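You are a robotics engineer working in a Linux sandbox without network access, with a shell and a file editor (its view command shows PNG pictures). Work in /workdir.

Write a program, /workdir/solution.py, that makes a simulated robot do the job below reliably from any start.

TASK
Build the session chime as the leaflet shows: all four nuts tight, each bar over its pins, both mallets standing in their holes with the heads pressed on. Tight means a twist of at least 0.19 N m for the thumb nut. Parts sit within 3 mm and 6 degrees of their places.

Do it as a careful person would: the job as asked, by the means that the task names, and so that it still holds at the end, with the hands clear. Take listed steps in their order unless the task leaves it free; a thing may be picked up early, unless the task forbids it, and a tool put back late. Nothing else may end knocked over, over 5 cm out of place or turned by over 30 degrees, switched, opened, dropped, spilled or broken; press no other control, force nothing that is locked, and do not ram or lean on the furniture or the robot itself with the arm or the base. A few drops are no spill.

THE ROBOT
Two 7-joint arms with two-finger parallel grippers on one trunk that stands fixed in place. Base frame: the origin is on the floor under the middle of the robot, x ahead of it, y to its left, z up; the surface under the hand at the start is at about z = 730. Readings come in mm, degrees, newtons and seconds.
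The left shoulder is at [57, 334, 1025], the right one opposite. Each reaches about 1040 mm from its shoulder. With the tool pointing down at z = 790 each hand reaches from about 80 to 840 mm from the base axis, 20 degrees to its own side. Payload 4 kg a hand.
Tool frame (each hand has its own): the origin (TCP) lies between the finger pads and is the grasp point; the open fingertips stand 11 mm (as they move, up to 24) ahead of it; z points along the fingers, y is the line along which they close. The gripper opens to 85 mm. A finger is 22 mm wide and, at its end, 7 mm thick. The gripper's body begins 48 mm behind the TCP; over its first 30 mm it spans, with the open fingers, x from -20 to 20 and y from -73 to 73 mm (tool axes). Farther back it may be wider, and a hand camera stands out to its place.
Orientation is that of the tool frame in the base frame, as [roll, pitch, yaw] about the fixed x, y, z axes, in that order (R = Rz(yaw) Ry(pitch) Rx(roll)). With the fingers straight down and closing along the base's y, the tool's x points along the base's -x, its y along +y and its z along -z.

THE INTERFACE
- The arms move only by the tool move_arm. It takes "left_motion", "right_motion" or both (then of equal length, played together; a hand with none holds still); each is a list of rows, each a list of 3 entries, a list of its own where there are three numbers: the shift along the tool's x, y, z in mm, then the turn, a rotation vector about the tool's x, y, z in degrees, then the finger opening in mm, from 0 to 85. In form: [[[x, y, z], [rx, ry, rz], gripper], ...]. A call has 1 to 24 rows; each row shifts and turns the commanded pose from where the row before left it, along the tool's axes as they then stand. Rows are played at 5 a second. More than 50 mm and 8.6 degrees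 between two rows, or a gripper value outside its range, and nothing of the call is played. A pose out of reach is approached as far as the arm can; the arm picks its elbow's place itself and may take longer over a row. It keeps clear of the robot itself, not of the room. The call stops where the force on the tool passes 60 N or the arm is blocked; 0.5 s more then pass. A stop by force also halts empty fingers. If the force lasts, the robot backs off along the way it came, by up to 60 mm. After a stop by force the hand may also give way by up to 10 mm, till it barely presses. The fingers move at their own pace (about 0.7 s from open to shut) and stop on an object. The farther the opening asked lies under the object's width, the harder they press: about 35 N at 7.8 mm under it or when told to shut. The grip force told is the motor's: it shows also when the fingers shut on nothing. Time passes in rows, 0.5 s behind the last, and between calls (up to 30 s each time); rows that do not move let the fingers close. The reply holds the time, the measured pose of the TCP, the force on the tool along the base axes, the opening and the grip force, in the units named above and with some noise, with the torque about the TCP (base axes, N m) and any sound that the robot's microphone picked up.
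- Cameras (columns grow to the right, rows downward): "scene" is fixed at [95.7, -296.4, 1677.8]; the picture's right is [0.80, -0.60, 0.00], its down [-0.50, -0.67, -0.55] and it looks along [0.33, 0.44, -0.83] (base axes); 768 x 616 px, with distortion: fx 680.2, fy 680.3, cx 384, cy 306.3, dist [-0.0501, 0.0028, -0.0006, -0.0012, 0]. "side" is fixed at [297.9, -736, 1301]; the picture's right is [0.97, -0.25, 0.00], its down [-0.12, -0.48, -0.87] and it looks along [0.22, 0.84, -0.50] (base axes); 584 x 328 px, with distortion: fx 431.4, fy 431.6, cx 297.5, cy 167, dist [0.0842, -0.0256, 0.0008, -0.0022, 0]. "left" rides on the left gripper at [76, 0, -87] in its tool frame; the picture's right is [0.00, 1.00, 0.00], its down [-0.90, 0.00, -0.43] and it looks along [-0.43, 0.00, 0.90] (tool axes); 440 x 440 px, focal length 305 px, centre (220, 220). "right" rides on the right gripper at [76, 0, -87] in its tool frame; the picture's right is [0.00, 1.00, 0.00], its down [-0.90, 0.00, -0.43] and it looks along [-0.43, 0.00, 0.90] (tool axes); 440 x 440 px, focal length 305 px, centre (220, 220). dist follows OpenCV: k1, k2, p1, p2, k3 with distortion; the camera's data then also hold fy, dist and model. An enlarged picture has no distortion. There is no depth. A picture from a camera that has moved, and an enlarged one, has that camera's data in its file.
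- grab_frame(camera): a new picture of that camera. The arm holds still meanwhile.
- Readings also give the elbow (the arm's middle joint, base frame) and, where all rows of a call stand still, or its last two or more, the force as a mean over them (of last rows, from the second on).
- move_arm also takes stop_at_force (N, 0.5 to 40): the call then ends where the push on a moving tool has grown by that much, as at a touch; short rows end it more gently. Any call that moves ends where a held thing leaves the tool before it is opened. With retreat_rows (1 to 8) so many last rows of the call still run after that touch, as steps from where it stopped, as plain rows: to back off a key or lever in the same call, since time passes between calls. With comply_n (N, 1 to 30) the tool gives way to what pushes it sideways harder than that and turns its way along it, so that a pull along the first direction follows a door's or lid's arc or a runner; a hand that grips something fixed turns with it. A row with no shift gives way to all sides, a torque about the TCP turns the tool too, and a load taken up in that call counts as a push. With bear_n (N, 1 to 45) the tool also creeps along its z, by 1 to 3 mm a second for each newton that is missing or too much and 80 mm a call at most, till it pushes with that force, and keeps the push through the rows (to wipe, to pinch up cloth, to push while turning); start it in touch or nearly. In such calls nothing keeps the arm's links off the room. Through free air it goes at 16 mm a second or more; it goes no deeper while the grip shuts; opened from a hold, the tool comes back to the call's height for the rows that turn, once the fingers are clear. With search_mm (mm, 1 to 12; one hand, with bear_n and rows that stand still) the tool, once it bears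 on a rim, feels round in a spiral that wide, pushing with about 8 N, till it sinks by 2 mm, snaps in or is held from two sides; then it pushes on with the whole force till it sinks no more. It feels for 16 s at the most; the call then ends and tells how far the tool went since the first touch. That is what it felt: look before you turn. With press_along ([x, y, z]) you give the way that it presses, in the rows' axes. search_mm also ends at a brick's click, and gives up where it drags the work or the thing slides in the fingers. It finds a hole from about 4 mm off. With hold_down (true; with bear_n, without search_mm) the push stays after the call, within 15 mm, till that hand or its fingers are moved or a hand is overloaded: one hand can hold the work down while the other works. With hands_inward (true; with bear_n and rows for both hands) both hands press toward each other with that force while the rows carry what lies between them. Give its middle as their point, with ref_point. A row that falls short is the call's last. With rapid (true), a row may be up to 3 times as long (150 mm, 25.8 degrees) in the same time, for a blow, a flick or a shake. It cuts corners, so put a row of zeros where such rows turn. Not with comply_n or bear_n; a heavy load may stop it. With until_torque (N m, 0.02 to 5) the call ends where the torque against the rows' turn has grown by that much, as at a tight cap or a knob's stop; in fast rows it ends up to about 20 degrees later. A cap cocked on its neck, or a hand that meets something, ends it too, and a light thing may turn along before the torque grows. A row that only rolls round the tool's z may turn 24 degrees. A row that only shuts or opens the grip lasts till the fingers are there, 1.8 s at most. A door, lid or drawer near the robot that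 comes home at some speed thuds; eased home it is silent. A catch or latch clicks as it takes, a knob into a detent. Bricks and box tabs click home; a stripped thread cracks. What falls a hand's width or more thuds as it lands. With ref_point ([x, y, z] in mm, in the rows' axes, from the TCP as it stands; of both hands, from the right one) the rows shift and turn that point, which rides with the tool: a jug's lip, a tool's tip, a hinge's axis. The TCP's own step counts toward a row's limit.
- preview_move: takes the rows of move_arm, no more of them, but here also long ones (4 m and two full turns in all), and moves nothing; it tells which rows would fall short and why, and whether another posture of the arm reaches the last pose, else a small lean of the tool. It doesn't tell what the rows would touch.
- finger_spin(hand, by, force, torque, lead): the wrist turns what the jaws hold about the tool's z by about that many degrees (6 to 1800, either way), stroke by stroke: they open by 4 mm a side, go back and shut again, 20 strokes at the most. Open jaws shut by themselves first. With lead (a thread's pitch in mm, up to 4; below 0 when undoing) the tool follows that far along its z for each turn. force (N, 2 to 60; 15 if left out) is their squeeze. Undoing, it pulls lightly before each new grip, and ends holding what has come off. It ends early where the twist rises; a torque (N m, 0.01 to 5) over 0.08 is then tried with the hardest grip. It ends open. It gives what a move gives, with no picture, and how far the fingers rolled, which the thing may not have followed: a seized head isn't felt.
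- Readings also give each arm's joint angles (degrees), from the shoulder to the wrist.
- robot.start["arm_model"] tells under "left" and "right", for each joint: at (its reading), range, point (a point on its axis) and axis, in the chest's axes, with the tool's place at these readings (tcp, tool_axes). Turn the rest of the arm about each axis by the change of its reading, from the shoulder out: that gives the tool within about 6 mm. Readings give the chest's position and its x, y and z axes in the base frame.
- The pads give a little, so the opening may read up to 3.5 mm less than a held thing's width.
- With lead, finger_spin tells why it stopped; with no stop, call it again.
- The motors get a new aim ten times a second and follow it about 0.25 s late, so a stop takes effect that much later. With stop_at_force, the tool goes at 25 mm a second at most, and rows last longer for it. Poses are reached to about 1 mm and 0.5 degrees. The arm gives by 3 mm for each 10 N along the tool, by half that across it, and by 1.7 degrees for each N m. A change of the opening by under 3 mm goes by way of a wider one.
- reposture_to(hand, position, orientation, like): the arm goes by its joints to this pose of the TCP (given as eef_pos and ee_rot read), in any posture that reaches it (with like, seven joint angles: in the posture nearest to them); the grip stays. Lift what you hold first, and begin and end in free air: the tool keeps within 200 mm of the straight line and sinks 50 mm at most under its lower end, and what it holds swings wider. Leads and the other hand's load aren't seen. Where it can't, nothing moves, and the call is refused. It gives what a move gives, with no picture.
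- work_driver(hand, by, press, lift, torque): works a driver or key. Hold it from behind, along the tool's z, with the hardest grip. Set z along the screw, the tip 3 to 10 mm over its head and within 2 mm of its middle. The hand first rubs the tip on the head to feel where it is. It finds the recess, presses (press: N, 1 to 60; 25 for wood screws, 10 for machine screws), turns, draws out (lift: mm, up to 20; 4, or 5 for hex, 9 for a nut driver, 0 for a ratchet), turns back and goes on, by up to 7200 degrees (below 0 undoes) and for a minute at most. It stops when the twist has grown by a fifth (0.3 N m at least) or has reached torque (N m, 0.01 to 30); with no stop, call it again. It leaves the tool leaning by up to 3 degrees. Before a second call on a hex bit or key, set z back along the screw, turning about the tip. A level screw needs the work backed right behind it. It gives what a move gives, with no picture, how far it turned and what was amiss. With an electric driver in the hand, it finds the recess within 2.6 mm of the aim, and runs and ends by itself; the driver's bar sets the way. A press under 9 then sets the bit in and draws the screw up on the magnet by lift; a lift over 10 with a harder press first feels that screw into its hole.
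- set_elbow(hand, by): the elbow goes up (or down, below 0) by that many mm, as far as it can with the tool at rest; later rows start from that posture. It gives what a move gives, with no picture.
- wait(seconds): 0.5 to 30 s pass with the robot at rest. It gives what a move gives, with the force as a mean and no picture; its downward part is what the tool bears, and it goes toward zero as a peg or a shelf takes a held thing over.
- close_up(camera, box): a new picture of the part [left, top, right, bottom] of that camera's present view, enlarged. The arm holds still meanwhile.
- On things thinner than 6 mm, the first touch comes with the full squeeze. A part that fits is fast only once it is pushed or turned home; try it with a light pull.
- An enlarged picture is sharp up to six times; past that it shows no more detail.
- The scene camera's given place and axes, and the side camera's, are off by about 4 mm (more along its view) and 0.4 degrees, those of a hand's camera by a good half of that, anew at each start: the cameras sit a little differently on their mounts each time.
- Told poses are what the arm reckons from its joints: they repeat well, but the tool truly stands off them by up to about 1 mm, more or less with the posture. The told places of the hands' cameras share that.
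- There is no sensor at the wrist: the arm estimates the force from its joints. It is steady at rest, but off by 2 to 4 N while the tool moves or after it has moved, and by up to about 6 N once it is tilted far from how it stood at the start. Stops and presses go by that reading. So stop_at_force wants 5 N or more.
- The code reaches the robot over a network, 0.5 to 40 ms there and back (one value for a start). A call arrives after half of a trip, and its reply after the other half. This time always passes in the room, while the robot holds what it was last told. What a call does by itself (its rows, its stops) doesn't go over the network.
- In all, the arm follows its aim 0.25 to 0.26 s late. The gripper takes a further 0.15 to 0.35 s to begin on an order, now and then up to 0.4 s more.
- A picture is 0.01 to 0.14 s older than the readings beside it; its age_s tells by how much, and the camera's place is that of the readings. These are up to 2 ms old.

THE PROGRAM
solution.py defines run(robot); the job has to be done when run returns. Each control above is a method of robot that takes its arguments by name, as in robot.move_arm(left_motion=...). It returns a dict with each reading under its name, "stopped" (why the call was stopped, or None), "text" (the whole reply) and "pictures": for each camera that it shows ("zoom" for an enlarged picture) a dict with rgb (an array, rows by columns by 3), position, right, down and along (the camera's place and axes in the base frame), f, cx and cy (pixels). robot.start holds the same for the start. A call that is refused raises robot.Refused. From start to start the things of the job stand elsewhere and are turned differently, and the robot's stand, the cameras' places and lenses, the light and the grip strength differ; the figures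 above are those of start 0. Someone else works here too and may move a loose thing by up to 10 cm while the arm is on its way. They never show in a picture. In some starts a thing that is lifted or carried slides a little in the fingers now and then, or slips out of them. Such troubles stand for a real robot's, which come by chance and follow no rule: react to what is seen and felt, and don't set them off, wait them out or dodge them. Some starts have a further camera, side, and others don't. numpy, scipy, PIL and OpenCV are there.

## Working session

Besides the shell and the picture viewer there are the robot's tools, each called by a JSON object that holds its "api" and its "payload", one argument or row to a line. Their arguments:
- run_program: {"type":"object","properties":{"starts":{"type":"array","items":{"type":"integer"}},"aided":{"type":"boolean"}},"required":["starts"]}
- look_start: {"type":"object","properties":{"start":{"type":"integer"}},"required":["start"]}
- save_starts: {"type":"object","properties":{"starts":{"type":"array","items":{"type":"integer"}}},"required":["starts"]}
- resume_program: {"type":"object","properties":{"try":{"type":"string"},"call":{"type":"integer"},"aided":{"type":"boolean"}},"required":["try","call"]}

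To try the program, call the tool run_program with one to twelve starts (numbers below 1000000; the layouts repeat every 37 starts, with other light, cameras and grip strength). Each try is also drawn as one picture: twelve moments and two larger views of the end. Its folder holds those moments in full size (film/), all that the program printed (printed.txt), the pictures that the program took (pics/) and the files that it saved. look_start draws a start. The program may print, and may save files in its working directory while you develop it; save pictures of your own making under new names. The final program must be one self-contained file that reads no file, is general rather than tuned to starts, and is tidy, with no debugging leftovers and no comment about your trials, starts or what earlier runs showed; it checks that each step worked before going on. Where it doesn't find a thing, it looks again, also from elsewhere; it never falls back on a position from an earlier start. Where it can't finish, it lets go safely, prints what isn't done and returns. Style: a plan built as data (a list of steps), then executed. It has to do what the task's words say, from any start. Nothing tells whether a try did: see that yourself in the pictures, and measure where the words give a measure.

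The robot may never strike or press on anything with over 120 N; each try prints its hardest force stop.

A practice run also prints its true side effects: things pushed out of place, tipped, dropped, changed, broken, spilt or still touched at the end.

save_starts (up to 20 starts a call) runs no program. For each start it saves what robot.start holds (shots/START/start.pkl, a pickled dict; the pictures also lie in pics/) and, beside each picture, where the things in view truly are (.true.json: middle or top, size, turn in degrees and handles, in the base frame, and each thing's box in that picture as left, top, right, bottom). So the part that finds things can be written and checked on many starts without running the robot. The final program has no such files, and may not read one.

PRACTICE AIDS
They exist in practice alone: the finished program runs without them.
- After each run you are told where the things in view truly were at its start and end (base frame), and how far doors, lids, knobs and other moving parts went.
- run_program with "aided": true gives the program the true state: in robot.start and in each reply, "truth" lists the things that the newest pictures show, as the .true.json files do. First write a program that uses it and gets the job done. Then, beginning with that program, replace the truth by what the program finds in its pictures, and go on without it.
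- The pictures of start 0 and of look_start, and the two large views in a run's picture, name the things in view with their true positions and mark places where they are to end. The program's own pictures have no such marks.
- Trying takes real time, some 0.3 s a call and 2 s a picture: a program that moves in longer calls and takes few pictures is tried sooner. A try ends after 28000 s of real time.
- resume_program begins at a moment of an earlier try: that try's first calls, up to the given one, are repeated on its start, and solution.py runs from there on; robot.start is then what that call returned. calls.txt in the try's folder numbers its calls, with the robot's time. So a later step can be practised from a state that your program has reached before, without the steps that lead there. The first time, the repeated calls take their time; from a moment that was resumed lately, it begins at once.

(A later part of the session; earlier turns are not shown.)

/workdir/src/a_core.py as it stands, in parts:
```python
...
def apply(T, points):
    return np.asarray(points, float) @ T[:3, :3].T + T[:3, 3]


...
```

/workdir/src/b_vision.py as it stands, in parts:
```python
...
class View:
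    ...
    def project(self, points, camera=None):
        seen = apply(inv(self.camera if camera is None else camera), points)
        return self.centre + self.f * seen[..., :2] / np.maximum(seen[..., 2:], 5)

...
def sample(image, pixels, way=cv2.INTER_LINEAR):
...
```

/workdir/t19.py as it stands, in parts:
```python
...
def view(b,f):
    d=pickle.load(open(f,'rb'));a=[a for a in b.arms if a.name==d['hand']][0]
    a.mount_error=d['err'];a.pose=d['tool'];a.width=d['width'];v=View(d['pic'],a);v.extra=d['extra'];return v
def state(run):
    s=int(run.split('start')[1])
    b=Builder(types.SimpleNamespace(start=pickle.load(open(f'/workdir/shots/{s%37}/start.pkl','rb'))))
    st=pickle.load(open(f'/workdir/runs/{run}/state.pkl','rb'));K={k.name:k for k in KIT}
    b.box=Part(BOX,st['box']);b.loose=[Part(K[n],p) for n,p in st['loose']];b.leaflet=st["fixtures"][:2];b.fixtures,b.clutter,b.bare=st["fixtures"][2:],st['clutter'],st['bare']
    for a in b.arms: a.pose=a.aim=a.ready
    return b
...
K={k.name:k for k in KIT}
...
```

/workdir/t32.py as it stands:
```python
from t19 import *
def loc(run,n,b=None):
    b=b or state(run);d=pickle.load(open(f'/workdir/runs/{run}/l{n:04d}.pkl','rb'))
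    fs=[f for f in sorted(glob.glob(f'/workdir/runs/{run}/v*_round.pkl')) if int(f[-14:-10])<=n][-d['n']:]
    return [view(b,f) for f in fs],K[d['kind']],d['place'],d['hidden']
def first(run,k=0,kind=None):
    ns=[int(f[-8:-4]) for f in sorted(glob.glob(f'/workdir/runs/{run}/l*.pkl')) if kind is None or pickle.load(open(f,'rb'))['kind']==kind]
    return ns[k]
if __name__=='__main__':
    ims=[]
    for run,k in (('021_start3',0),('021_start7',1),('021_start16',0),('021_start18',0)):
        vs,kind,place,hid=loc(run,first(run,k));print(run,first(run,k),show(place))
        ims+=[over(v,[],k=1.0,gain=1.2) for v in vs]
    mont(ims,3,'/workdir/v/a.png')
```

```bash
cd /workdir && sed -n 1,345p src/f_job.py
```

```text
# ---------------------------------------------------------------- the plan

# seat: the part's pose in the box's frame. entry: how far above it the part meets its pins or hole.
# hover: the height from which the hand camera sees both the part and its place.
Step = namedtuple("Step", "title kind seat entry hover")


def make_plan(box):
    """The leaflet's steps in their order."""
    def between(a, b, height):
        return flat(*(vec(*a) + b) / 2, height, heading(vec(*b) - a))

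    def from_the_left(points):
        return sorted(points, key=lambda point: -apply(box, (*point, 0))[1])

    rails = [between(*STUDS[i:i + 2], RAIL_HEIGHT) for i in (0, 2)]
    pins = [[apply(rail, (PIN_PITCH * i, 0, 0))[:2] for rail in rails] for i in range(-3, 4)]
    holes, stick_top = from_the_left(MALLET_HOLES), STICK_LENGTH - HOLE_DEPTH
    return ([Step(f"rail {i + 1}", RAIL, seat, STUD_HEIGHT, 28) for i, seat in enumerate(rails)]
            + [Step(f"thumb nut {i + 1}", NUT, flat(*stud, RAIL_HEIGHT + NUT_HEIGHT), STUD_HEIGHT - RAIL_HEIGHT, 33)
               for i, stud in enumerate(from_the_left(STUDS))]
            + [Step(bar.name, bar, between(*pair, RAIL_HEIGHT + FELT + BAR_HEIGHT), PIN_HEIGHT - FELT, 26)
               for bar, pair in zip(BARS, pins)]
            + [Step(f"mallet stick {i + 1}", STICK, flat(*hole, stick_top), HOLE_DEPTH, 44)
               for i, hole in enumerate(holes)]
            + [Step(f"mallet head {i + 1}", HEAD, flat(*hole, stick_top - TENON + HEAD_HEIGHT), TENON, 42)
               for i, hole in enumerate(holes)])


# ---------------------------------------------------------------- the bench: what is where, and getting about

LANES = {"left": (380, 120), "right": (-360, -110)}


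class Bench:
    def __init__(self, robot):
        self.arms = [Arm(robot, name) for name in ("left", "right")]
        self.views = [View(robot.start["pictures"][arm.name], arm) for arm in self.arms]
        self.box = None
        self.loose, self.fitted = [], {}
        self.leaflet = self.fixtures = self.clutter = NOTHING
        self.bare = None
        self.load = None

    def things(self):
        fitted = [Part(kind, self.box.pose @ pose) for kind, pose in self.fitted.values()]
        return [self.box] + fitted + self.loose if self.box else []

    def solids(self, without=None):
        return np.vstack([self.leaflet, self.fixtures] + [thing.solid for thing in self.things() if thing is not without])

    def other(self, arm):
        return self.arms[arm is self.arms[0]]

    def obstacles(self, arm, without=None):
        return np.vstack([self.solids(without), self.clutter, WALLS, posed(self.other(arm).rest, hand_solid(85))])

    def park(self, arm):
        if not arm.resting():
            self.move(arm, arm.ready)
            arm.go(arm.rest)

    def travel(self, arm, goal, opening=None):
        """Takes the hand to the goal, with the other one out of the way."""
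        self.park(self.other(arm))
        if arm.resting():
            arm.go(arm.ready)
        self.move(arm, goal, opening)

    def move(self, arm, goal, opening=None):
        load = self.load if self.load and self.load.arm is arm else None
        carried, step = (posed(load.held, load.kind.solid), 30) if load else (NOTHING, ROW_SHIFT)
        widest = max(arm.width, opening or 0)
        shapes = [np.vstack([hand_solid(round(width)), carried]) for width in (arm.width, widest)]
        goals, margin = safe_way(arm, goal, *shapes, np.vstack([self.obstacles(arm), TABLE_TOP]))
        trace_way(goals, margin)
        if margin < 0:
            raise NoWay("there is no free way for the hand")
        arm.raise_elbow()
        if widest > arm.width + 5 and arm.position[2] < TABLE + 200:
            arm.go(goals.pop(0))
        arm.go(*goals, opening=opening, step=step)
        arm.raise_elbow()

    def viewpoint(self, arm, point, distance, twist=0.0):
        """A pose in reach and in the clear from which to see the point, or None."""
        azimuth = arm.azimuth(point)
        for tilt, more in itertools.product((0, 10, -10, 20, -20, 30, 40, 50), (0, 60)):
            tool = aimed(arm, point, distance + more, azimuth + twist, lean(azimuth, tilt))
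            if arm.reaches(tool, 8) and gap(posed(tool, hand_solid(85)), self.obstacles(arm)) > 25:
                return tool
        return None

    def look_round(self, arm, point, distance, twists, points=None, opening=85):
        """Pictures of the point from several sides, enlarged round the points if any are given."""
        views = []
        for twist in twists:
            tool = self.viewpoint(arm, point, distance, twist)
            with contextlib.suppress(NoWay):
                if tool is not None:
                    self.travel(arm, tool, None if self.load else opening)
                    views.append(arm.look(points))
                    dump(views[-1], "round")
        return views

    def nearest_arm(self, point):
        return min(self.arms, key=lambda arm: np.linalg.norm((point - arm.shoulder)[:2]))

    # Looking round

    def scan(self, shift=0.0):
        """Pictures of the whole table from high above it."""
        views = []
        for arm in self.arms:
            outer, inner = LANES[arm.name]
            for x, y, z, tilt in ((460, outer, 1120, 4), (620, outer, 1100, 32), (620, inner, 1100, 32),
                                  (460, inner, 1120, 4)):
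                self.travel(arm, frame((x + shift / 2, y - shift * arm.side, z), tool_rotation(0, lean(0, tilt))), 85)
                views.append(arm.look())
                dump(views[-1], "survey")
        return views

    def box_views(self, arm, twists):
        return [view for end, turns in ((-150, twists), (150, twists[::-1]))
                for view in self.look_round(arm, apply(self.box.pose, (end, 0, 0)), 290, turns,
                                            apply(self.box.pose, corners((end - 45, end + 45), (-62, 62), (0,))), PAD_OPENING)]

    def calibrate(self, arm):
        """Corrects the arm's camera by the box; returns the box's pose as that arm sees it."""
        views = self.box_views(arm, (-80, 80))
        pads = arm.look(apply(arm.pose, corners((11,), (-28, 28), (-15, 21))), 4)
        dump(pads, "fing")
        guesses = [self.box.pose @ flat(0, 0, 0, flip) for flip in (0, 180)]
        fits = [[fit([view], box_edges, guess, (10, 10, 0, 0, 0, 0), 1.5, (8, 8, 4, 0.3, 0.3, 1.5)) for view in views]
                for guess in guesses]
        flip = np.argmax([sum(share for _, share in way) for way in fits])
        good = [(view, pose) for view, (pose, share) in zip(views, fits[flip]) if share > 0.6]
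        log("calibration", arm.name, [[round(float(fit[1]), 2) for fit in way] for way in fits])
        if len(good) < 2:
            raise Trouble("the box is not where it was seen")
        return fit_mount(arm, pads, good, guesses[flip])

    def survey(self, shift=0.0):
        """Finds the box, calibrates both hands on it and takes stock of the parts."""
        self.views += self.scan(shift)
        pose, share = find_box(self.views)
        if share < 0.25:
            raise Trouble("the box was not found")
        self.box = Part(BOX, pose)
        self.take_stock()
        seen = {}
        for arm in self.arms[::-1]:
            seen[arm] = self.box.pose = self.calibrate(arm)
        along = sum(pose[:3, 0] for pose in seen.values())
        self.box.pose = flat(*np.mean([pose[:2, 3] for pose in seen.values()], 0), TABLE + BOX_HEIGHT, heading(along))
        for arm, pose in seen.items():
            arm.correct(pose[:3, 3] - self.box.pose[:3, 3])
            log("box", arm.name, show(pose), "bias", arm.bias.round(2))
        self.take_stock()
        if len(self.loose) < sum(KIT.values()):
            self.views += self.scan(shift + 70)
            self.take_stock()

    def take_stock(self):
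        self.loose, chart = find_parts(self.views, WORK_AREA, KIT, self.box.solid)
        self.leaflet, self.fixtures = find_leaflet(self.views, chart), supports(self.loose)
        self.clutter, self.bare = find_clutter(self.views, chart, self.solids())
        log("stock", len(self.loose), [(p.kind.name[:4], *p.pose[:3, 3].round().astype(int).tolist(), round(float(p.merit), 2)) for p in self.loose])
        dump_state(self)

    def search(self, kind, point):
        """Looks for a part that is not where it was: round the point first, then all over the table."""
        point = vec(*point[:2], TABLE)
        views = self.look_round(self.nearest_arm(point), point, 400, (-100, 0, 100))
        part, share = self.examine(views, (point[0] - 260, point[0] + 260, point[1] - 260, point[1] + 260), kind, point)
        if share < kind.sure + 0.12:
            part, share = max((part, share), self.examine(views + self.scan(), WORK_AREA, kind, point), key=lambda fit: fit[1])
        if share < kind.sure - 0.08:
            raise Trouble(f"a {kind.name} was not found")
        self.loose.append(part)

    def suspects(self, views, area, kind, point):
        """What the pictures show that may be the lost part, the likeliest first."""
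        alike = [thing.solid for thing in self.things() if thing.kind is kind or {thing.kind, kind} == {NUT, HEAD}]
        ignored = np.vstack([self.leaflet[:1], self.fixtures if kind is RAIL else NOTHING] + alike)
        fits = [locate(near, kind, place, self.solids()) for place in glimpses(views, area, kind, ignored)[:8]
                if (near := views_of(views, place[:3, 3], 3))]
        chosen = []
        for part, share in sorted(fits, key=lambda fit: np.linalg.norm(fit[0].middle - point) / 2000 - fit[1]):
            log("suspect %.2f" % share, part.middle.round(), "tilt %.0f" % angle_between(part.pose[:3, 2], UP))
            if share > 0.5 * kind.sure and all(np.linalg.norm(part.middle - other.middle) > 15 for other in chosen):
                chosen.append(part)
        return chosen

    def examine(self, views, area, kind, point):
        """Takes a close look at the suspects; returns the best of them and the share of its edges found."""
        size, best = 14 + np.linalg.norm(kind.corners[0] * (1, 1, 0.75)), (None, 0)
        for suspect in self.suspects(views, area, kind, point)[:3] if views else []:
            spot = apply(suspect.pose, (0, 0, -kind.height * (0.75 if kind is STICK else 0.5)))
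            near = self.look_round(self.nearest_arm(spot), spot, 200 + size / 2, (-110, 0, 110),
                                   spot + size * corners((-0.8, 0.8), (-0.8, 0.8), (0,)))
            if len(near) < 2:
                continue
            place = flat(*spot, heading(suspect.pose[:, 2 if kind.round else 0]))
            dump_locate(near, kind, place, self.solids())
            part, share = max(trace_part(near, kind, suspect.pose, self.solids()), locate(near, kind, place, self.solids()),
                              key=lambda fit: fit[1])
            log("LOCATE", kind.name, "%.2f" % share, show(part.pose), "middle", part.middle.round(1), "tilt %.0f" % angle_between(part.pose[:3, 2], UP))
            best = max(best, (part, share), key=lambda fit: fit[1])
            if share > kind.sure + 0.12:
                break
        return best

    # The box

    def chime_edges(self):
        """The model of the box with the parts that are fitted to it."""
        parts = [Part(BOX, np.eye(4))] + [Part(kind, pose) for kind, pose in self.fitted.values()]

        @functools.lru_cache(None)
        def edges(*eye):
            rows = []
            for part in parts:
                own = turned(part.kind.edges, part.pose)(vec(*eye))
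                others = np.vstack([NOTHING] + [other.solid for other in parts[1:] if other is not part])
                if part.kind in (BOX, RAIL):
                    rows.append(own[~shaded(own[:, :3], vec(*eye), others)])
            return np.vstack(rows)
        return lambda eye: edges(*np.round(eye / 5) * 5)

    def box_in(self, view, hidden):
        """The box's pose as this close picture shows it."""
        pose, share = fit([view], self.chime_edges(), self.box.pose, (3, 3, 0, 0, 0, 0), 1.0,
                          (1.0, 1.0, 0.25, 0, 0, 0.15), hidden)
        log("box check %.2f" % share, show(inv(self.box.pose) @ pose))
        if share < BOX.sure:
            raise BoxMoved("the box is not where it was")
        return pose

    def find_box_again(self, arm):
        views = self.look_round(arm, self.box.pose[:3, 3], 330, (-60, 60))
        model = self.chime_edges()
        hidden = np.vstack([NOTHING] + [posed(view.tool @ self.load.held, self.load.kind.solid) for view in views if self.load])
        guesses = [sweep(views, model, self.box.pose @ flat(x, y, 0, yaw), (36, 36, 0, 0, 0, 4), 4, hidden)
                   for x, y, yaw in corners((0, -70, 70), (0, -70, 70), (0, -9, 9, -18, 18))]
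        pose, share = max((refine(views, model, guess, (5, 5, 0.25, 0, 0, 3), 5, hidden) for guess in guesses),
                          key=lambda fit: fit[1])
        log("BOX AGAIN %.2f" % share, show(inv(self.box.pose) @ pose))
        if share > 0.4:
            self.box.pose = flat(*pose[:2, 3], TABLE + BOX_HEIGHT, heading(pose[:, 0]))


# ---------------------------------------------------------------- the work

class Load:
    """A part in a hand, with its pose in the tool's frame and the pose from which it was taken."""

    def __init__(self, arm, kind, held):
        self.arm, self.kind, self.held = arm, kind, held
        self.origin = self.pose

    @property
    def pose(self):
        return self.arm.pose @ self.held

    def in_hand(self):
        return self.kind.grip - 5 < self.arm.width < self.kind.grip + 7


NUT_TORQUE, LEAST_TORQUE, NUT_PITCH, NUT_TURN = 0.27, 0.23, 1.0, 2150.0
TRIES = 12
# Where a part does not go in at once, it is tried a little beside: along, across and turned.
PROBES = [(0, 0, 0), (0, 0, 0), (1.6, 0, 0), (-1.6, 0, 0), (0, 1.6, 0), (0, -1.6, 0), (0, 0, 0.6), (0, 0, -0.6)]


class Builder(Bench):
    def __init__(self, robot):
        super().__init__(robot)
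        self.missing = []

    def get_ready(self):
        """Surveys the table, from other places if need be; False if that does not succeed."""
        for shift in (0, 70, -60):
            try:
                for arm in self.arms:
                    if not shift:
                        arm.reposture(arm.ready)
                    arm.unwind()
                self.survey(shift)
                return True
            except Trouble as trouble:
                note(f"survey: {trouble}")
        return False

    def withdraw(self):
        """Puts back what is still held and takes both hands out of the way."""
        for action in [self.put_back] + [functools.partial(self.park, arm) for arm in self.arms]:
            for _ in range(3):
                try:
                    action()
                    break
                except Trouble as trouble:
                    note(f"withdrawing: {trouble}")
                    with contextlib.suppress(Trouble):
                        self.back_off()

    def back_off(self):
        """Draws a hand that stands among the things back along its axis, by feel."""
        for arm in self.arms:
            if arm.position[2] < TABLE + 260:
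                arm.feel(-40 * arm.aim[:3, 2], step=4)

    def carry_out(self, step):
        """Works at the step till its part is seen in its place; False if that does not come about."""
        trouble = None
        for _ in range(TRIES):
            try:
                if trouble:
                    trouble, last = None, trouble
                    self.recover(step, last)
                if step.title not in self.fitted:
                    if not self.load:
                        self.fetch(step)
                    if self.goal_for(self.load, step)[0] is None:
                        self.set_down(step)
                        continue
                    self.place(step)
                self.inspect(step)
                return True
            except Trouble as new:
                note(f"{step.title}: {new}")
                trouble = new
        return False

    def recover(self, step, trouble):
        load = self.load
        if load and not load.in_hand():
            self.missing.append((load.kind, load.pose[:3, 3]))
            self.load = None
        if isinstance(trouble, NoWay):
            self.back_off()
        for arm in self.arms:
            arm.unwind()
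```

```bash
cd /workdir && sed -n 346,700p src/f_job.py; cat src/dev.py src/x_fast.py src/x_drop.py src/x_none.py
```

```text
        if isinstance(trouble, BoxMoved):
            self.find_box_again(load.arm)
        elif self.load and load.kind is not STICK:
            self.set_down(step)

    def fetch(self, step):
        self.restock(step.kind)
        grip = self.choose_grip(step)
        if grip is None:
            self.pull_nearer(step.kind)
            raise Trouble(f"the {step.kind.name} had to be pulled into reach")
        self.pick_up(grip)

    def restock(self, kind):
        """Looks for the parts that were lost, and for one of this kind if none is known."""
        if not self.missing and all(part.kind is not kind for part in self.loose):
            self.missing.append((kind, self.box.pose[:3, 3]))
        while self.missing:
            self.search(*self.missing.pop())

    # Choosing

    def goal_for(self, load, step):
        """The pose in which the load can be put on its seat as it is held, or None; and the cost."""
        if step.kind is NUT and (np.hypot(*load.held[:2, 3]) > 1.8 or angle_between(load.held[:3, 2], -UP) > 3):
            return None, np.inf
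        return placing(load.arm, step.kind, load.held, self.box.pose @ step.seat, step.hover, self.obstacles(load.arm))

    def detour(self, grip):
        """The cost of putting the part down again to take it with a better grip."""
        kind = grip.part.kind
        if kind is not STICK and laying(kind, grip.held, True) is not None:
            return 45
        upside_down = kind.round and grip.part.pose[2, 2] < -0.5
        return 90 if upside_down and laying(kind, grip.held, False) is not None else np.inf

    def choose_grip(self, step):
        goal = apply(self.box.pose, step.seat[:3, 3])
        parts = [part for part in self.loose if part.kind is step.kind]
        options = [(cost + 0.02 * np.linalg.norm(part.middle - goal) - 100 * part.strayed, (arm, part, R, offset))
                   for part in parts for arm in self.arms for cost, R, offset in approaches(arm, part)]
        obstacles = functools.lru_cache(None)(self.obstacles)

        def extra_cost(option, bound):
            grip = Grip(*option)
            cost = grip.cost()
            if cost < bound:
                cost += crowding(room(grip.tool, grip.opening, obstacles(grip.arm, grip.part)))
            if cost < bound:
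                cost += min(self.goal_for(Load(grip.arm, step.kind, grip.held), step)[1], self.detour(grip))
            return cost

        option, cost = cheapest(options, extra_cost)
        if option is None:
            return None
        grip = Grip(*option)
        log("GRIP", step.title, grip.arm.name, show(grip.part.pose), "cost %.0f tilt %.0f roll %.0f skew %.0f bite %.1f off %.0f of %d" % (cost, angle_between(grip.tool[:3, 2], -UP), grip.roll, grip.skew, grip.bite, option[3], len(options)))
        return grip

    # Picking up

    def sight(self, arm, part, reach):
        """Measures a loose part from close by."""
        view = arm.look(apply(part.pose, part.kind.corners), reach + 5)
        dump(view, "sight", (part.kind.name, part.pose))
        pose, share = match([view], part, reach, 1.0, self.solids(part))
        log("sight %.2f" % share, show(inv(part.pose) @ pose))
        if share < part.kind.sure * (0.7 if part.strayed else 1):
            raise Trouble(f"the {part.kind.name} is not where it was")
        part.pose = pose

    def pull_nearer(self, kind):
        """Drags a part that cannot be gripped where it lies a little way over the table."""
        options = [(cost, (arm, part, first, last)) for part in self.loose if part.kind is kind and part.on_table
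                   for arm in self.arms for cost, first, last in pullings(arm, part)]

        def extra_cost(option, _):
            arm, part, first, last = option
            obstacles, dragged = self.obstacles(arm, part), shifted(part.pose, (last - first)[:3, 3] * (1, 1, 0))
            poses = [shifted(first, LIFT * UP), first, *arm.path(first, last, 25), shifted(last, LIFT * UP)]
            spare = gap(posed(dragged, kind.solid), obstacles, 70)
            return (crowding(min(room(pose, 0, obstacles, (0,)) for pose in poses), 2)
                    + crowding(spare, 2) + 0.7 * (70 - spare))

        option, _ = cheapest(options, extra_cost)
        if option is None:
            raise Trouble(f"no {kind.name} can be reached")
        arm, part, first, last = option
        log("PULL", kind.name, arm.name, show(part.pose), "tilt %.0f" % angle_between(first[:3, 2], -UP), first[:3, 3].round(), last[:3, 3].round())
        self.travel(arm, shifted(first, LIFT * UP), 0)
        self.loose.remove(part)
        self.missing.append((kind, part.middle + (last - first)[:3, 3] / 2))
        arm.settle(shifted(first, 6 * UP), [(0, 0, 20)], 1.5)
        hooked = first[2, 3] + lowest_tip(first[:3, :3])[2] < TABLE + 3
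        touched = arm.feel((first[2, 3] - arm.position[2] - (0 if hooked else 11)) * UP, step=1.5)
        if touched != hooked:
            pressed = (arm.position[2] - first[2, 3] - 1.5) * touched * UP
            arm.play([shifted(pose, pressed) for pose in [first, first, *arm.path(first, last, 4), last]], stop_at_force=30)
        arm.go(shifted(arm.aim, LIFT * UP), step=10)

    def pick_up(self, grip):
        arm, part, kind = grip.arm, grip.part, grip.part.kind
        self.travel(arm, backed(grip.tool, kind.depth + LOOK_OVER), grip.opening)
        try:
            self.grasp(grip)
        except Trouble:
            self.load = None
            self.missing.append((kind, part.middle))
            arm.grip(grip.opening)
            arm.go(backed(arm.aim, kind.depth + 14))
            raise
        finally:
            self.loose.remove(part)
        arm.go(shifted(arm.aim, (LIFT - 12) * UP), step=12)
        self.measure_load(roll=grip.roll, slide=6 + 0.3 * grip.skew)

    def grasp(self, grip):
        """Closes in on the part under the hand camera's eye, grips it and lifts it free."""
        arm, part, kind = grip.arm, grip.part, grip.part.kind
        self.sight(arm, part, 8)
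        standoff = kind.depth + 14
        arm.go(backed(part.pose @ grip.relative, standoff), step=20)
        self.sight(arm, part, 3)
        tool = part.pose @ grip.relative
        arm.settle(backed(tool, standoff), [(0, 0, 20)], 0.45 if kind is NUT else 0.9)
        arm.close_in(tool)
        self.sight(arm, part, 2)
        self.load = Load(arm, kind, inv(arm.pose) @ part.pose @ grip.relative @ grip.held)
        arm.grip(0)
        if not self.load.in_hand():
            raise Trouble("the fingers did not close on the part")
        if arm.feel(12 * UP, 20, step=4):
            raise Trouble("the part did not come up")

    def measure_load(self, also=(), roll=0.0, slide=5.0):
        """Finds how the part lies in the hand now; the picture also shows the given points."""
        load = self.load
        if not load.in_hand():
            raise Trouble("the part slipped out")
        view = load.arm.look(np.vstack([apply(load.pose, load.kind.corners), *also]), 12)
        dump(view, "held", (load.kind.name, load.held))
        # The part can slide and swivel between the pads, so it is fitted in the frame of their middle.
        pads = view.tool @ frame((0, 0, fingertip(load.kind.grip) - load.kind.band / 2))
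        attitude = inv(pads) @ view.tool @ load.held
        model = turned(load.kind.edges, attitude)
        for spans, step, loose in (((slide, 0, 3, roll, 4, 1.4), 1.0, (0.5 + slide / 10, 0.5, 0.6, 0.6 + roll, 0.7, 0.6)),
                                   ((24, 0, 12, 0, 24, 8), 2.5, (8, 0.7, 5, 1.5 + roll, 8, 3))):
            pose, share = fit([view], model, pads, spans, step, loose)
            log("held %.2f" % share, show(inv(pads) @ pose), "H", show(inv(view.tool) @ pose @ attitude)[0])
            if share > load.kind.sure:
                load.held = inv(view.tool) @ pose @ attitude
                return view
        raise Trouble("cannot tell how the part lies in the hand")

    # Putting down

    def let_go(self):
        arm, kind = self.load.arm, self.load.kind
        self.load = None
        arm.grip(kind.grip + (12 if kind.round else 5))
        arm.go(backed(arm.aim, kind.depth + 8), step=8)
        arm.go(backed(arm.aim, LOOK_OVER - 8), opening=45)

    def put_back(self):
        load = self.load
        if load and load.in_hand():
            over = shifted(load.origin @ inv(load.held), LIFT * UP)
            self.travel(load.arm, over)
            load.arm.settle(over, apply(load.held, load.kind.mouths))
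            load.arm.feel(-(LIFT + 4) * UP, 6)
            self.let_go()

    def set_down(self, step):
        """Puts the load on a bare spot from which it can be taken to its seat with a better grip."""
        load, kind = self.load, self.load.kind
        arm, obstacles = load.arm, self.obstacles(load.arm)
        upright = laying(kind, load.held, True) is not None
        laid = laying(kind, load.held, upright)
        if laid is None:
            raise Trouble("the part cannot be put down as it is held")
        above = lambda point, height, yaw=0: frame(point + height * UP, tool_rotation(yaw))
        goal = apply(self.box.pose, step.seat[:3, 3])
        takers = [other for other in self.arms if other.reaches(above(goal, 80))] or [self.nearest_arm(goal)]
        spots = self.bare[(np.round(self.bare[:, :2] / CELL) % 15 == 0).all(1)] * (1, 1, 0)
        options = [(np.linalg.norm((spot - arm.position)[:2]) + 0.3 * np.linalg.norm((spot - goal)[:2]) + abs(turn),
                    flat(*spot, arm.twist(arm.pose) + arm.azimuth(spot) + turn) @ laid)
                   for spot in spots
                   if spot[0] > 310 and abs(spot[1]) < 400 and any(other.reaches(above(spot, TABLE + 100), 25) for other in takers)
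                   for turn in range(-150, 181, 30)]

        def extra_cost(tool, bound):
            part = Part(kind, tool @ load.held)
            regrips = [above(part.middle, 20, heading(part.pose[:, 0]) + turn) for turn in (0, 180)]
            fine = (within_range(arm, tool, shifted(tool, LIFT * UP))
                    and gap(part.solid, obstacles, 70) > (32 if upright else 65)
                    and all(gap(posed(regrip, hand_solid(45)), obstacles) > 12 for regrip in regrips)
                    and room(tool, kind.grip + 12, obstacles) > 4
                    and apply(part.pose, kind.corners)[:, 0].min() > 260)
            return 4 * posture_cost(arm, tool) if fine else np.inf

        tool, _ = cheapest(options, extra_cost)
        if tool is None:
            raise Trouble("no free spot on the table")
        log("SET DOWN", show(tool @ load.held), "upright" if upright else "on its side")
        self.travel(arm, shifted(tool, 22 * UP))
        arm.feel(-26 * UP, 6)
        if not load.in_hand():
            raise Trouble("the part slipped out")
        axis = UP if upright else unit(load.pose[:3, 2] * (1, 1, 0))
        middle = vec(*Part(kind, load.pose).middle[:2], TABLE + (kind.height if upright else kind.width) / 2)
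        self.loose.append(Part(kind, frame(middle + kind.height / 2 * axis, rot(swing(load.pose[:3, 2], axis)) @ load.pose[:3, :3])))
        self.let_go()

    def seat_now(self, step, view):
        """The seat's pose as this picture shows it."""
        hidden = posed(self.load.pose, step.kind.solid)
        if step.kind is not HEAD:
            return self.box_in(view, hidden) @ step.seat
        foot = self.box.pose @ step.seat @ frame((0, 0, TENON - HEAD_HEIGHT - STICK_LENGTH + HOLE_DEPTH))
        standing = frame((0, 0, STICK_LENGTH - HOLE_DEPTH))
        pose, share = fit([view], turned(stick_edges, standing), foot, (2, 2, 0, 2, 2, 0), 0.8, (1, 1, 0.25, 1.2, 1.2, 0),
                          np.vstack([hidden, self.box.solid]))
        log("stick %.2f" % share, show(inv(foot) @ pose), "top", show(inv(foot @ standing) @ pose @ standing)[0])
        if share < STICK.sure:
            raise BoxMoved("the stick is not where it was")
        return frame(apply(pose @ standing, (0, 0, -TENON)) + HEAD_HEIGHT * UP, self.box.pose[:3, :3])

    def place(self, step):
        load, kind = self.load, step.kind
        arm = load.arm
        goal = self.goal_for(load, step)[0]
        turn = inv(self.box.pose @ step.seat) @ goal
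        self.travel(arm, shifted(goal @ inv(load.held), step.hover * UP))
        for along, across, yaw in PROBES[:6 if kind.round else None]:
            place = apply(goal, corners((-20, 20), (-20, 20), (-kind.height - (45 if kind is HEAD else 0),)))
            view = self.measure_load([place])
            goal = self.seat_now(step, view) @ turn
            if self.goal_for(load, step)[0] is None:
                raise Trouble("the part has slid too far in the fingers")
            tool = goal @ flat(along, across, 0, yaw) @ inv(load.held)
            arm.settle(shifted(tool, (step.entry + 3) * UP), apply(load.held, kind.mouths))
            if self.insert(step, tool):
                break
            arm.go(shifted(arm.aim, (tool[2, 3] + step.hover - arm.aim[2, 3]) * UP), step=8)
        else:
            raise Trouble("the part does not go onto its seat")
        if kind is NUT:
            self.tighten(arm)
        home = kind is not HEAD or self.press(arm, 14) or self.press(arm, 18)
        self.fitted[step.title] = kind, inv(self.box.pose) @ goal
        self.let_go()
        if not home:
            self.press_on_top(arm, goal)

    def insert(self, step, tool):
        """Lowers the part till it rests; True if it went in."""
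        arm, kind = self.load.arm, step.kind
        rest = {NUT: step.entry - 2, HEAD: step.entry - 6}.get(kind, 0.0)
        arm.sounds = ""
        arm.feel((tool[2, 3] + rest - 5 - arm.aim[2, 3]) * UP, step=1.2 if kind in (NUT, HEAD) else 2.0)
        if not self.load.in_hand():
            raise Trouble("the part slipped out")
        left = arm.position[2] - tool[2, 3] - rest
        log("INSERT left %.1f" % left, (arm.position - tool[:3, 3])[:2].round(2))
        return left < (1.5 if kind is NUT else 3.0)

    def press(self, arm, force, depth=8.0):
        """Pushes a head down its stick; True if it has snapped on. The arm itself gives way as well."""
        distance = depth + 0.7 * force
        arm.feel(-distance * UP, force, step=distance / 20)
        log("PRESS", force, arm.sounds)
        return "snap" in arm.sounds

    def press_on_top(self, arm, head):
        """Pushes the head home with the tips of the shut fingers."""
        R = arm.aim[:3, :3]
        arm.go(frame(head[:3, 3] + 14 * UP - lowest_tip(R), R), opening=0, step=10)
        self.press(arm, 28, 16)
        arm.go(backed(arm.aim, LOOK_OVER), opening=45)

    def tighten(self, arm):
        """Runs the nut down till the twist shows it tight; one that binds early is taken off again."""
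        turned, stops = 0.0, 0
        for squeeze, torque in [(20, NUT_TORQUE)] * 2 + [(60, NUT_TORQUE)] * 2 + [(60, LEAST_TORQUE)] * 3:
            arm.call("finger_spin", by=900, force=squeeze, torque=torque, lead=NUT_PITCH)
            turned, stops = turned + abs(arm.reply["fingers rolled"]), stops + bool(arm.stopped)
            log("SPIN", turned, arm.stopped)
            if arm.stopped and turned > 0.85 * NUT_TURN:
                return
            if stops == 3:
                break
        if stops < 3:
            note("The twist did not rise as the nut was turned.")
            return
        for _ in range(3):
            arm.call("finger_spin", by=-900, force=30, lead=-NUT_PITCH)
            if self.load.in_hand():
                break
        arm.grip(0)
        arm.feel(12 * UP, 6)
        raise Trouble("the nut binds on its stud")

    # Checking

    def seated(self, title, views):
        """Whether the pictures show the step's part in its place."""
        kind, seat = self.fitted[title]
        goal = self.box.pose @ seat
        pose, share = fit(views, kind.edges, goal, (3, 3, 3 if kind.round else 0, 0, 0, 0), 1.0,
                          (2, 2, 2, 1.5, 1.5, 0 if kind.round else 1), self.solids())
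        off = (inv(goal) @ pose)[:3, 3]
        log("PLACED", title, len(views), "%.2f" % share, show(inv(goal) @ pose))
        return share > kind.sure and np.hypot(*off[:2]) < (4 if kind is HEAD else 3) and off[2] < (6 if kind is STICK else 3)

    def inspect(self, step):
        """Checks that the part sits in its place, from more sides if the first look leaves a doubt."""
        goal = self.box.pose @ step.seat
        points = apply(goal, step.kind.corners)
        arm = min(self.arms, key=lambda arm: np.linalg.norm(arm.position - goal[:3, 3]))
        view = arm.look(points, 10)
        dump(view, "placed", (step.kind.name, goal))
        if self.seated(step.title, [view]):
            return
        if not self.seated(step.title, self.look_round(arm, goal[:3, 3], 190, (-90, 0, 90), points)):
            del self.fitted[step.title]
            self.missing.append((step.kind, goal[:3, 3]))
            raise Trouble("the part does not sit in its place")


def run(robot):
    robot = Counted(robot)
    builder = Builder(robot)
    if builder.get_ready():
        undone = list(itertools.dropwhile(builder.carry_out, make_plan(builder.box.pose)))
        note("Not done: " + ", ".join(step.title for step in undone) if undone else "The chime is built.")
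    else:
        note("Not done: the whole chime, as its box was not found.")
    builder.withdraw()
    finish(builder)


import pickle, time as _time
_LOG=open('log.txt','w'); _T0=_time.time(); _N=[0]; _EL=[0,0]
def log(*a):
    print(*a,file=_LOG,flush=True)
def note(*a):
    log('NOTE',*a); print(f'#{_N[0]}',' '.join(map(str,a))[:90])
def show(T): return np.round(T[:3,3],1).tolist(),np.round(rotvec(T[:3,:3]),1).tolist()
def trace_way(goals,margin): log('  way',*((len(goals),'z %.0f margin %.0f'%(goals[0][2,3],margin)) if goals else ['NONE']))
def extra(t): return [l for l in t.split('\n') if not l.startswith(('time_s','left_','right_','chest','right joints','left joints'))]
def trace(arm,what):
    y,t=yaw_and_tilt(arm.pose[:3,:3]); _EL[0]=max(_EL[0],arm.elbow[1]); _EL[1]=min(_EL[1],arm.elbow[1])
    heard=extra(arm.text) if not arm.stopped else [l for l in arm.text.split('\n') if l.startswith('heard')]
    log(f'  #{_N[0]} {arm.name[0]}',np.round(arm.position,1).tolist(),'yaw %.1f tilt %.1f'%(y,np.linalg.norm(t)),'F',arm.force.tolist(),'w',arm.width,'el',np.round(arm.elbow).astype(int).tolist(),'j',np.round(arm.joints).astype(int).tolist(),'tw %.0f'%arm.twist(arm.pose),what or '',(arm.stopped or '')[:90],*heard)
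class Counted:
    def __init__(s,r):
        s._r=r; s.start=r.start; s.Refused=r.Refused
        if 'truth' in r.start: pickle.dump(r.start['truth'],open('truth.pkl','wb'))
    def __getattr__(s,n):
        f=getattr(s._r,n)
        def g(**k):
            _N[0]+=1
            r=f(**k); s.last=r
            return r
        return g
def dump(view,tag,extra=None):
    pickle.dump(dict(pic=view.picture,tool=view.tool,width=view.opening,hand=view.arm.name,mount=view.arm.told_mount,err=view.arm.mount_error,extra=extra),open(f'v{_N[0]:04d}_{tag}.pkl','wb'))
def finish(b):
    print('fitted',len(b.fitted),'real %.0f s'%(_time.time()-_T0),'cpu %.0f'%_time.process_time(),'elbows %.0f %.0f'%tuple(_EL),'rss',__import__('resource').getrusage(0).ru_maxrss//1000)
def dump_state(b):
    pickle.dump(dict(box=b.box.pose,loose=[(p.kind.name,p.pose) for p in b.loose],fixtures=np.vstack([b.leaflet,b.fixtures]),clutter=b.clutter,bare=b.bare[::7].astype('f4')),open('state.pkl','wb'))
def dump_locate(views,kind,place,hidden):
    pickle.dump(dict(n=len(views),kind=kind.name,place=place,hidden=hidden),open(f'l{_N[0]:04d}.pkl','wb'))

_full = Builder.tighten
_DONE=[0]
def _short(self, arm):
    if not _DONE[0]:
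        _DONE[0]=1
        _full(self, arm)
        return
    arm.call("finger_spin", by=120, force=20, torque=NUT_TORQUE, lead=NUT_PITCH)
    arm.opening = arm.width
Builder.tighten = _short
_seated=Builder.seated
def _s(self,title,views):
    kind,seat=self.fitted[title]
    if kind is NUT and title[-1]!='1' and seat[2,3]<28: self.fitted[title]=kind,shifted(seat,5.7*UP)
    return _seated(self,title,views)
Builder.seated=_s
TRIES=6
def run(robot):
    robot = Counted(robot)
    builder = Builder(robot)
    builder.get_ready()
    for step in make_plan(builder.box.pose):
        if not builder.carry_out(step):
            note("not done:", step.title)
            builder.missing = []
            if step.kind in (RAIL,) or builder.load: break
    builder.withdraw()
    finish(builder)

import random
def _short(self, arm):
    arm.call("finger_spin", by=120, force=20, torque=NUT_TORQUE, lead=NUT_PITCH)
Builder.tighten = _short
_seated=Builder.seated
def _s(self,title,views):
    kind,seat=self.fitted[title]
    if kind is NUT and seat[2,3]<28: self.fitted[title]=kind,shifted(seat,5.7*UP)
    return _seated(self,title,views)
Builder.seated=_s
TRIES=7
PEND=[None]
_come=Arm.come_to
def _c(self,poses):
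    if PEND[0] is not None and PEND[0][0].load and len(poses)>8:
        b,fr=PEND[0]; PEND[0]=None
        k=int(fr*(len(poses)-2))+1
        if k>20: self.play(poses[:k-8]); poses=poses[k-8:]; k=8
        rows=self.rows(poses[:k+3])
        for r in rows[k-1:]: r[2]=self.width+14
        self.send("move_arm",**{f"{self.name}_motion":rows}); self.aim=self.pose.copy(); self.grip(0)
        log("DROP",b.load.kind.name,show(inv(b.box.pose)@b.load.pose)[0])
        raise Trouble("dropped")
    _come(self,poses)
Arm.come_to=_c
def note(*a): log('NOTE',*a)
P={'rail':0.3,'nut':0.5,'stick':0.5,'head':0.6}
def run(robot):
    robot = Counted(robot)
    b = Builder(robot)
    rnd=random.Random(int(b.arms[0].position.sum()*10)+SEED)
    b.get_ready(); out=[]
    for step in make_plan(b.box.pose):
        drop=rnd.random()<P.get(step.kind.name,0.3); fr=rnd.random()
        PEND[0]=(b,fr) if drop else None
        log("STEP",step.title)
        if not b.carry_out(step):
            out.append(step.title); log("FAILED",step.title)
            b.missing = []
            try: b.put_back()
            except Trouble as e: log("NOTE",e)
            if step.kind in (RAIL,) or b.load: break
    print(out)
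    b.withdraw()
    finish(b)
SEED=1
```

```bash
cd /workdir && for d in runs/01[2-9]_* runs/020_* runs/022_*; do f=$d/log.txt; [ -f $f ] && n=$(grep -a -i -E "left the tool|leaves the tool|slipped|slid" $f | head -4 | cut -c1-60,200-330) && [ -n "$n" ] && echo "$d: $n"; done 2>/dev/null | head -50; ls runs | awk -F_ '{print $1}' | uniq -c | tail -12; cat t36.py t37.py t19.py
```

```text
runs/012_start0:   #144 r [332.4, -79.7, 839.6] yaw 62.9 tilt 0.7 F [1.2, 0.5
NOTE thumb nut 3: the right arm did not get there (stopped i
runs/018_start0:   #189 r [382.7, -90.1, 839.1] yaw 32.6 tilt 0.8 F [1.5, 1.1commanded pose is now th
SHORT ([-0.5, -0.1, -0.1], [-0.4, 0.1, -0.3]) ['stopped in r
NOTE thumb nut 4: the right arm did not get there (stopped i
runs/018_start7:   #392 l [822.5, 188.8, 952.9] yaw 154.9 tilt 40.4 F [-0.7, he commanded pose is now the 
SHORT ([-348.3, 301.3, 102.3], [16.8, 1.5, 20.3]) ['stopped 
NOTE pink bar: the left arm did not get there (stopped in ro
runs/018_start9: NOTE thumb nut 4: the part slipped out
  #309 l [563.7, 275.7, 844.7] yaw 65.2 tilt 0.2 F [0.3, 0.9anded pose is now the 
SHORT ([18.5, -138.1, -15.5], [-0.2, -0.2, -65.2]) ['stopped
NOTE red bar: the left arm did not get there (stopped in row
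runs/022_start54:   #150 r [559.1, 131.7, 843.1] yaw -163.1 tilt 1.3 F [0.4, 0the commanded pose is now the
SHORT ([82.4, 3.2, -63.2], [-0.7, -1.5, -44.4]) ['stopped in
NOTE thumb nut 1: the right arm did not get there (stopped i
NOTE thumb nut 1: the part has slid too far in the fingers
runs/022_start7:   #163 r [391.2, -83.3, 838.0] yaw 49.2 tilt 0.3 F [-3.2, -0 commanded pose is now the
SHORT ([-214.7, -188.9, -2.2], [0.7, -0.5, 40.5]) ['stopped 
NOTE thumb nut 2: the right arm did not get there (stopped i
      1 011
      1 012
      8 013
      6 014
      1 015
      1 016
      1 017
      8 018
      3 019
      1 020
      8 021
      8 022
from t32 import *
def events(run):
    """first search after each drop: overview views, kind, drop point"""
    import re
    n=0;out=[];plan=None;done=[];title=None
    for l in open(f'/workdir/runs/{run}/log.txt'):
        m=re.match(r'\s+#(\d+) ',l)
        if m: n=int(m.group(1))
        if l.startswith('STEP'): title=l[5:].strip()
        if l.startswith('PLACED'): done.append(title)
        if l.startswith('GRIP'): out.append(('G',title,np.array(eval(l[l.index('(['):l.index('])')+2])[0])))
        if l.startswith('DROP') or 'held thing left' in l and l.startswith('NOTE'): out.append(('D',title,n,list(done),eval(l[l.index('['):]) if l[0]=='D' else None))
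    return out
def scene(run,k):
    b=state(run);plan={s.title:s for s in make_plan(b.box.pose)};j=0
    for e in events(run):
        if e[0]=='G':
            for p in b.loose:
                if np.linalg.norm(p.pose[:3,3]-e[2])<6: b.loose.remove(p)
        elif j<k: j+=1
        else:
            b.fitted={t:(plan[t].kind,plan[t].seat) for t in e[3]}
            fs=[f for f in sorted(glob.glob(f'/workdir/runs/{run}/v*_round.pkl')) if int(f[-14:-10])>e[2]][:3]
            pt=apply(b.box.pose,e[4]) if e[4] else vec(518,-23,820)
            return b,[view(b,f) for f in fs],plan[e[1]].kind,pt,e[2]
CASES=[(f'021_start{s}',k) for s in (3,7,12,13,15,16,18,19) for k in range(sum(e[0]=='D' for e in events(f'021_start{s}')))]
if __name__=='__main__':
    ims=[]
    for i,(run,k) in enumerate(CASES):
        b,vs,kind,pt,n=scene(run,k);v=vs[1];im=over(v,[],gain=1.15);cv2.circle(im,tuple(int(x) for x in v.project(vec(*pt[:2],740))),4,(0,255,255),1)
        cv2.putText(im,f'{i} {run[9:]} {kind.name}',(4,20),0,.7,(255,255,0),2);ims.append(cv2.resize(im,(320,320),interpolation=cv2.INTER_AREA))
    mont(ims,6,'/workdir/v/a.png');print(len(ims))
from t36 import *
import t18
from multiprocessing import Pool
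def one(i):
    run,k=CASES[i];b,vs,kind,pt,n=scene(run,k);pt=vec(*pt[:2],TABLE);t=time.time();L=[]
    t18.log=lambda *a:L.append(a[0][8:]+'@'+','.join('%.0f'%x for x in a[1])+a[2].replace('ilt ',''))
    S=b.suspects(vs,(pt[0]-260,pt[0]+260,pt[1]-260,pt[1]+260),kind,pt)
    v=vs[1];im=over(v,[(kind.edges,S[0].pose)] if S else [],gain=1.15,k=2)
    c=np.clip(v.project(S[0].middle)*2 if S else vec(440,440),0,880);h=int(np.clip(max(kind.length,kind.height)*.9+40,80,320));c=np.clip(c,h,880-h).astype(int)
    im=cv2.resize(im[c[1]-h:c[1]+h,c[0]-h:c[0]+h],(300,300),interpolation=cv2.INTER_AREA);cv2.putText(im,str(i),(4,20),0,.7,(255,255,0),2)
    return im,f'{i} {kind.name} {time.time()-t:.0f}s '+' '.join(L[:4]),S[0].pose if S else None
if __name__=='__main__':
    I=[int(x) for x in sys.argv[1:]] or range(len(CASES))
    with Pool(2) as P: R=P.map(one,I,1)
    for r in R: print(r[1])
    mont([r[0] for r in R],6,'/workdir/v/a.png');pickle.dump({i:r[2] for i,r in zip(I,R)},open('/workdir/v/susp.pkl','wb'))
from t18 import *
from dv import over as _o
def view(b,f):
    d=pickle.load(open(f,'rb'));a=[a for a in b.arms if a.name==d['hand']][0]
    a.mount_error=d['err'];a.pose=d['tool'];a.width=d['width'];v=View(d['pic'],a);v.extra=d['extra'];return v
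def state(run):
    s=int(run.split('start')[1])
    b=Builder(types.SimpleNamespace(start=pickle.load(open(f'/workdir/shots/{s%37}/start.pkl','rb'))))
    st=pickle.load(open(f'/workdir/runs/{run}/state.pkl','rb'));K={k.name:k for k in KIT}
    b.box=Part(BOX,st['box']);b.loose=[Part(K[n],p) for n,p in st['loose']];b.leaflet=st["fixtures"][:2];b.fixtures,b.clutter,b.bare=st["fixtures"][2:],st['clutter'],st['bare']
    for a in b.arms: a.pose=a.aim=a.ready
    return b
def over(v,items,hidden=(),gain=1.3,k=1):
    im=cv2.resize(np.clip(v.rgb*float(gain),0,255).astype('u1'),None,fx=k,fy=k,interpolation=cv2.INTER_CUBIC)
    for model,pose in items:
        r,p,n=visible_edges(v,model,pose,hidden)
        if len(r)<2: continue
        span=max(1.6,0.45*v.scale(pose[:3,3]));o,c=edge_offsets(v,r,p,n,span);ok=c*(abs(o)<.7*span)
        for q,g in zip((p+.5)*k-.5,ok):
            x,y=np.round(q).astype(int);im[y:y+2,x:x+2]=(0,255,0) if g>.5 else (255,0,0)
    return im
K={k.name:k for k in KIT}
if __name__=='__main__':
  ims=[]
  for run,n in (('014_start1',133),('014_start4',162),('014_start17',115),('014_start17',129)):
    b=state(run)
    for st in make_plan(b.box.pose)[:2]: b.fitted[st.title]=st.kind,st.seat
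    f=sorted(glob.glob(f'/workdir/runs/{run}/v*_held.pkl'),key=lambda f:abs(int(f[-13:-9])-n))[0]
    v=view(b,f);ims.append(over(v,[(b.chime_edges(),b.box.pose)],posed(v.tool@v.extra[1],NUT.solid)))
  mont(ims,4,'/workdir/v/a.png')
```

```bash
cd /workdir && cat t18.py t32.py | head -50; cat > t38.py <<'E'
from t19 import *
ims=[]
for run in ('022_start3','022_start16'):
  b=state(run);seen=set()
  for f in sorted(glob.glob(f'/workdir/runs/{run}/v*_placed.pkl')):
    v=view(b,f);n,p=v.extra
    if 'bar' not in n or n in seen: continue
    seen.add(n);k=K[n]
    x,y=np.meshgrid(np.arange(-80,80,.25),np.arange(-13,13,.25))
    im=sample(v.rgb,v.project(apply(p,np.dstack([x,y,0*x])))).copy()
    for d in (5,10,15,20):
        for s in (-1,1): im[:8,int((80+s*(k.length/2-d))*4)]=255
    ims.append(im)
cv2.imwrite('/workdir/v/a.png',np.hstack([np.vstack(ims[:7]),np.vstack(ims[7:14])])[...,::-1])
E
python t38.py
```

```text
import sys,time,pickle,glob,types,os
os.chdir('/tmp'); sys.path.insert(0,'/workdir')
from mont import mont
src=''.join(open(f).read() for f in sorted(glob.glob('/workdir/src/[a-w]_*.py'))+['/workdir/src/dev.py'])
exec(compile(src,'lib','exec'),globals())
def log(*a): 
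    if a[0] in os.environ.get('L','').split(','): print('  ',*a)
def fake(run):
    s=int(run.split('start')[1])
    R=types.SimpleNamespace(start=pickle.load(open(f'/workdir/shots/{s}/start.pkl','rb')))
    b=Builder(R);arms={a.name:a for a in b.arms}
    fs=sorted(glob.glob(f'/workdir/runs/{run}/v*.pkl'))
    b.views=[]
    for f in fs:
        d=pickle.load(open(f,'rb'));a=arms[d['hand']];a.mount_error=d['err']
        if 'survey' in f:
            a.pose=d['tool'];a.width=d['width'];b.views.append(View(d['pic'],a))
    for a in b.arms: a.pose=a.aim=a.ready
    return b
if __name__=='__main__':
  from t15 import TR
  for run in sys.argv[1:]:
    b=fake(run);s=int(run.split('start')[1]);t=time.time()
    pose,sh=find_box(b.views)
    if s in TR and abs(wrap(heading(pose[:,0])-TR[s][2]))>90: pose=pose@flat(0,0,0,180)
    b.box=Part(BOX,pose);b.take_stock()
    print(run,'box %.2f'%sh,len(b.loose),'min merit %.2f'%min(p.merit for p in b.loose),len(b.clutter),'%.0fs'%(time.time()-t))
    for step in make_plan(pose):
        t=time.time()
        try:
            g=b.choose_grip(step);print('      direct' if b.goal_for(Load(g.arm,step.kind,g.held),step)[0] is not None else '      DETOUR','%.1fs'%(time.time()-t))
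            b.loose.remove(g.part)
        except Trouble as e: print('   !!',step.title,e,[show(p.pose)[0] for p in b.loose if p.kind is step.kind],'%.1fs'%(time.time()-t))
        b.fitted[step.title]=step.kind,step.seat
from t19 import *
def loc(run,n,b=None):
    b=b or state(run);d=pickle.load(open(f'/workdir/runs/{run}/l{n:04d}.pkl','rb'))
    fs=[f for f in sorted(glob.glob(f'/workdir/runs/{run}/v*_round.pkl')) if int(f[-14:-10])<=n][-d['n']:]
    return [view(b,f) for f in fs],K[d['kind']],d['place'],d['hidden']
def first(run,k=0,kind=None):
    ns=[int(f[-8:-4]) for f in sorted(glob.glob(f'/workdir/runs/{run}/l*.pkl')) if kind is None or pickle.load(open(f,'rb'))['kind']==kind]
    return ns[k]
if __name__=='__main__':
    ims=[]
    for run,k in (('021_start3',0),('021_start7',1),('021_start16',0),('021_start18',0)):
        vs,kind,place,hid=loc(run,first(run,k));print(run,first(run,k),show(place))
        ims+=[over(v,[],k=1.0,gain=1.2) for v in vs]
    mont(ims,3,'/workdir/v/a.png')
```

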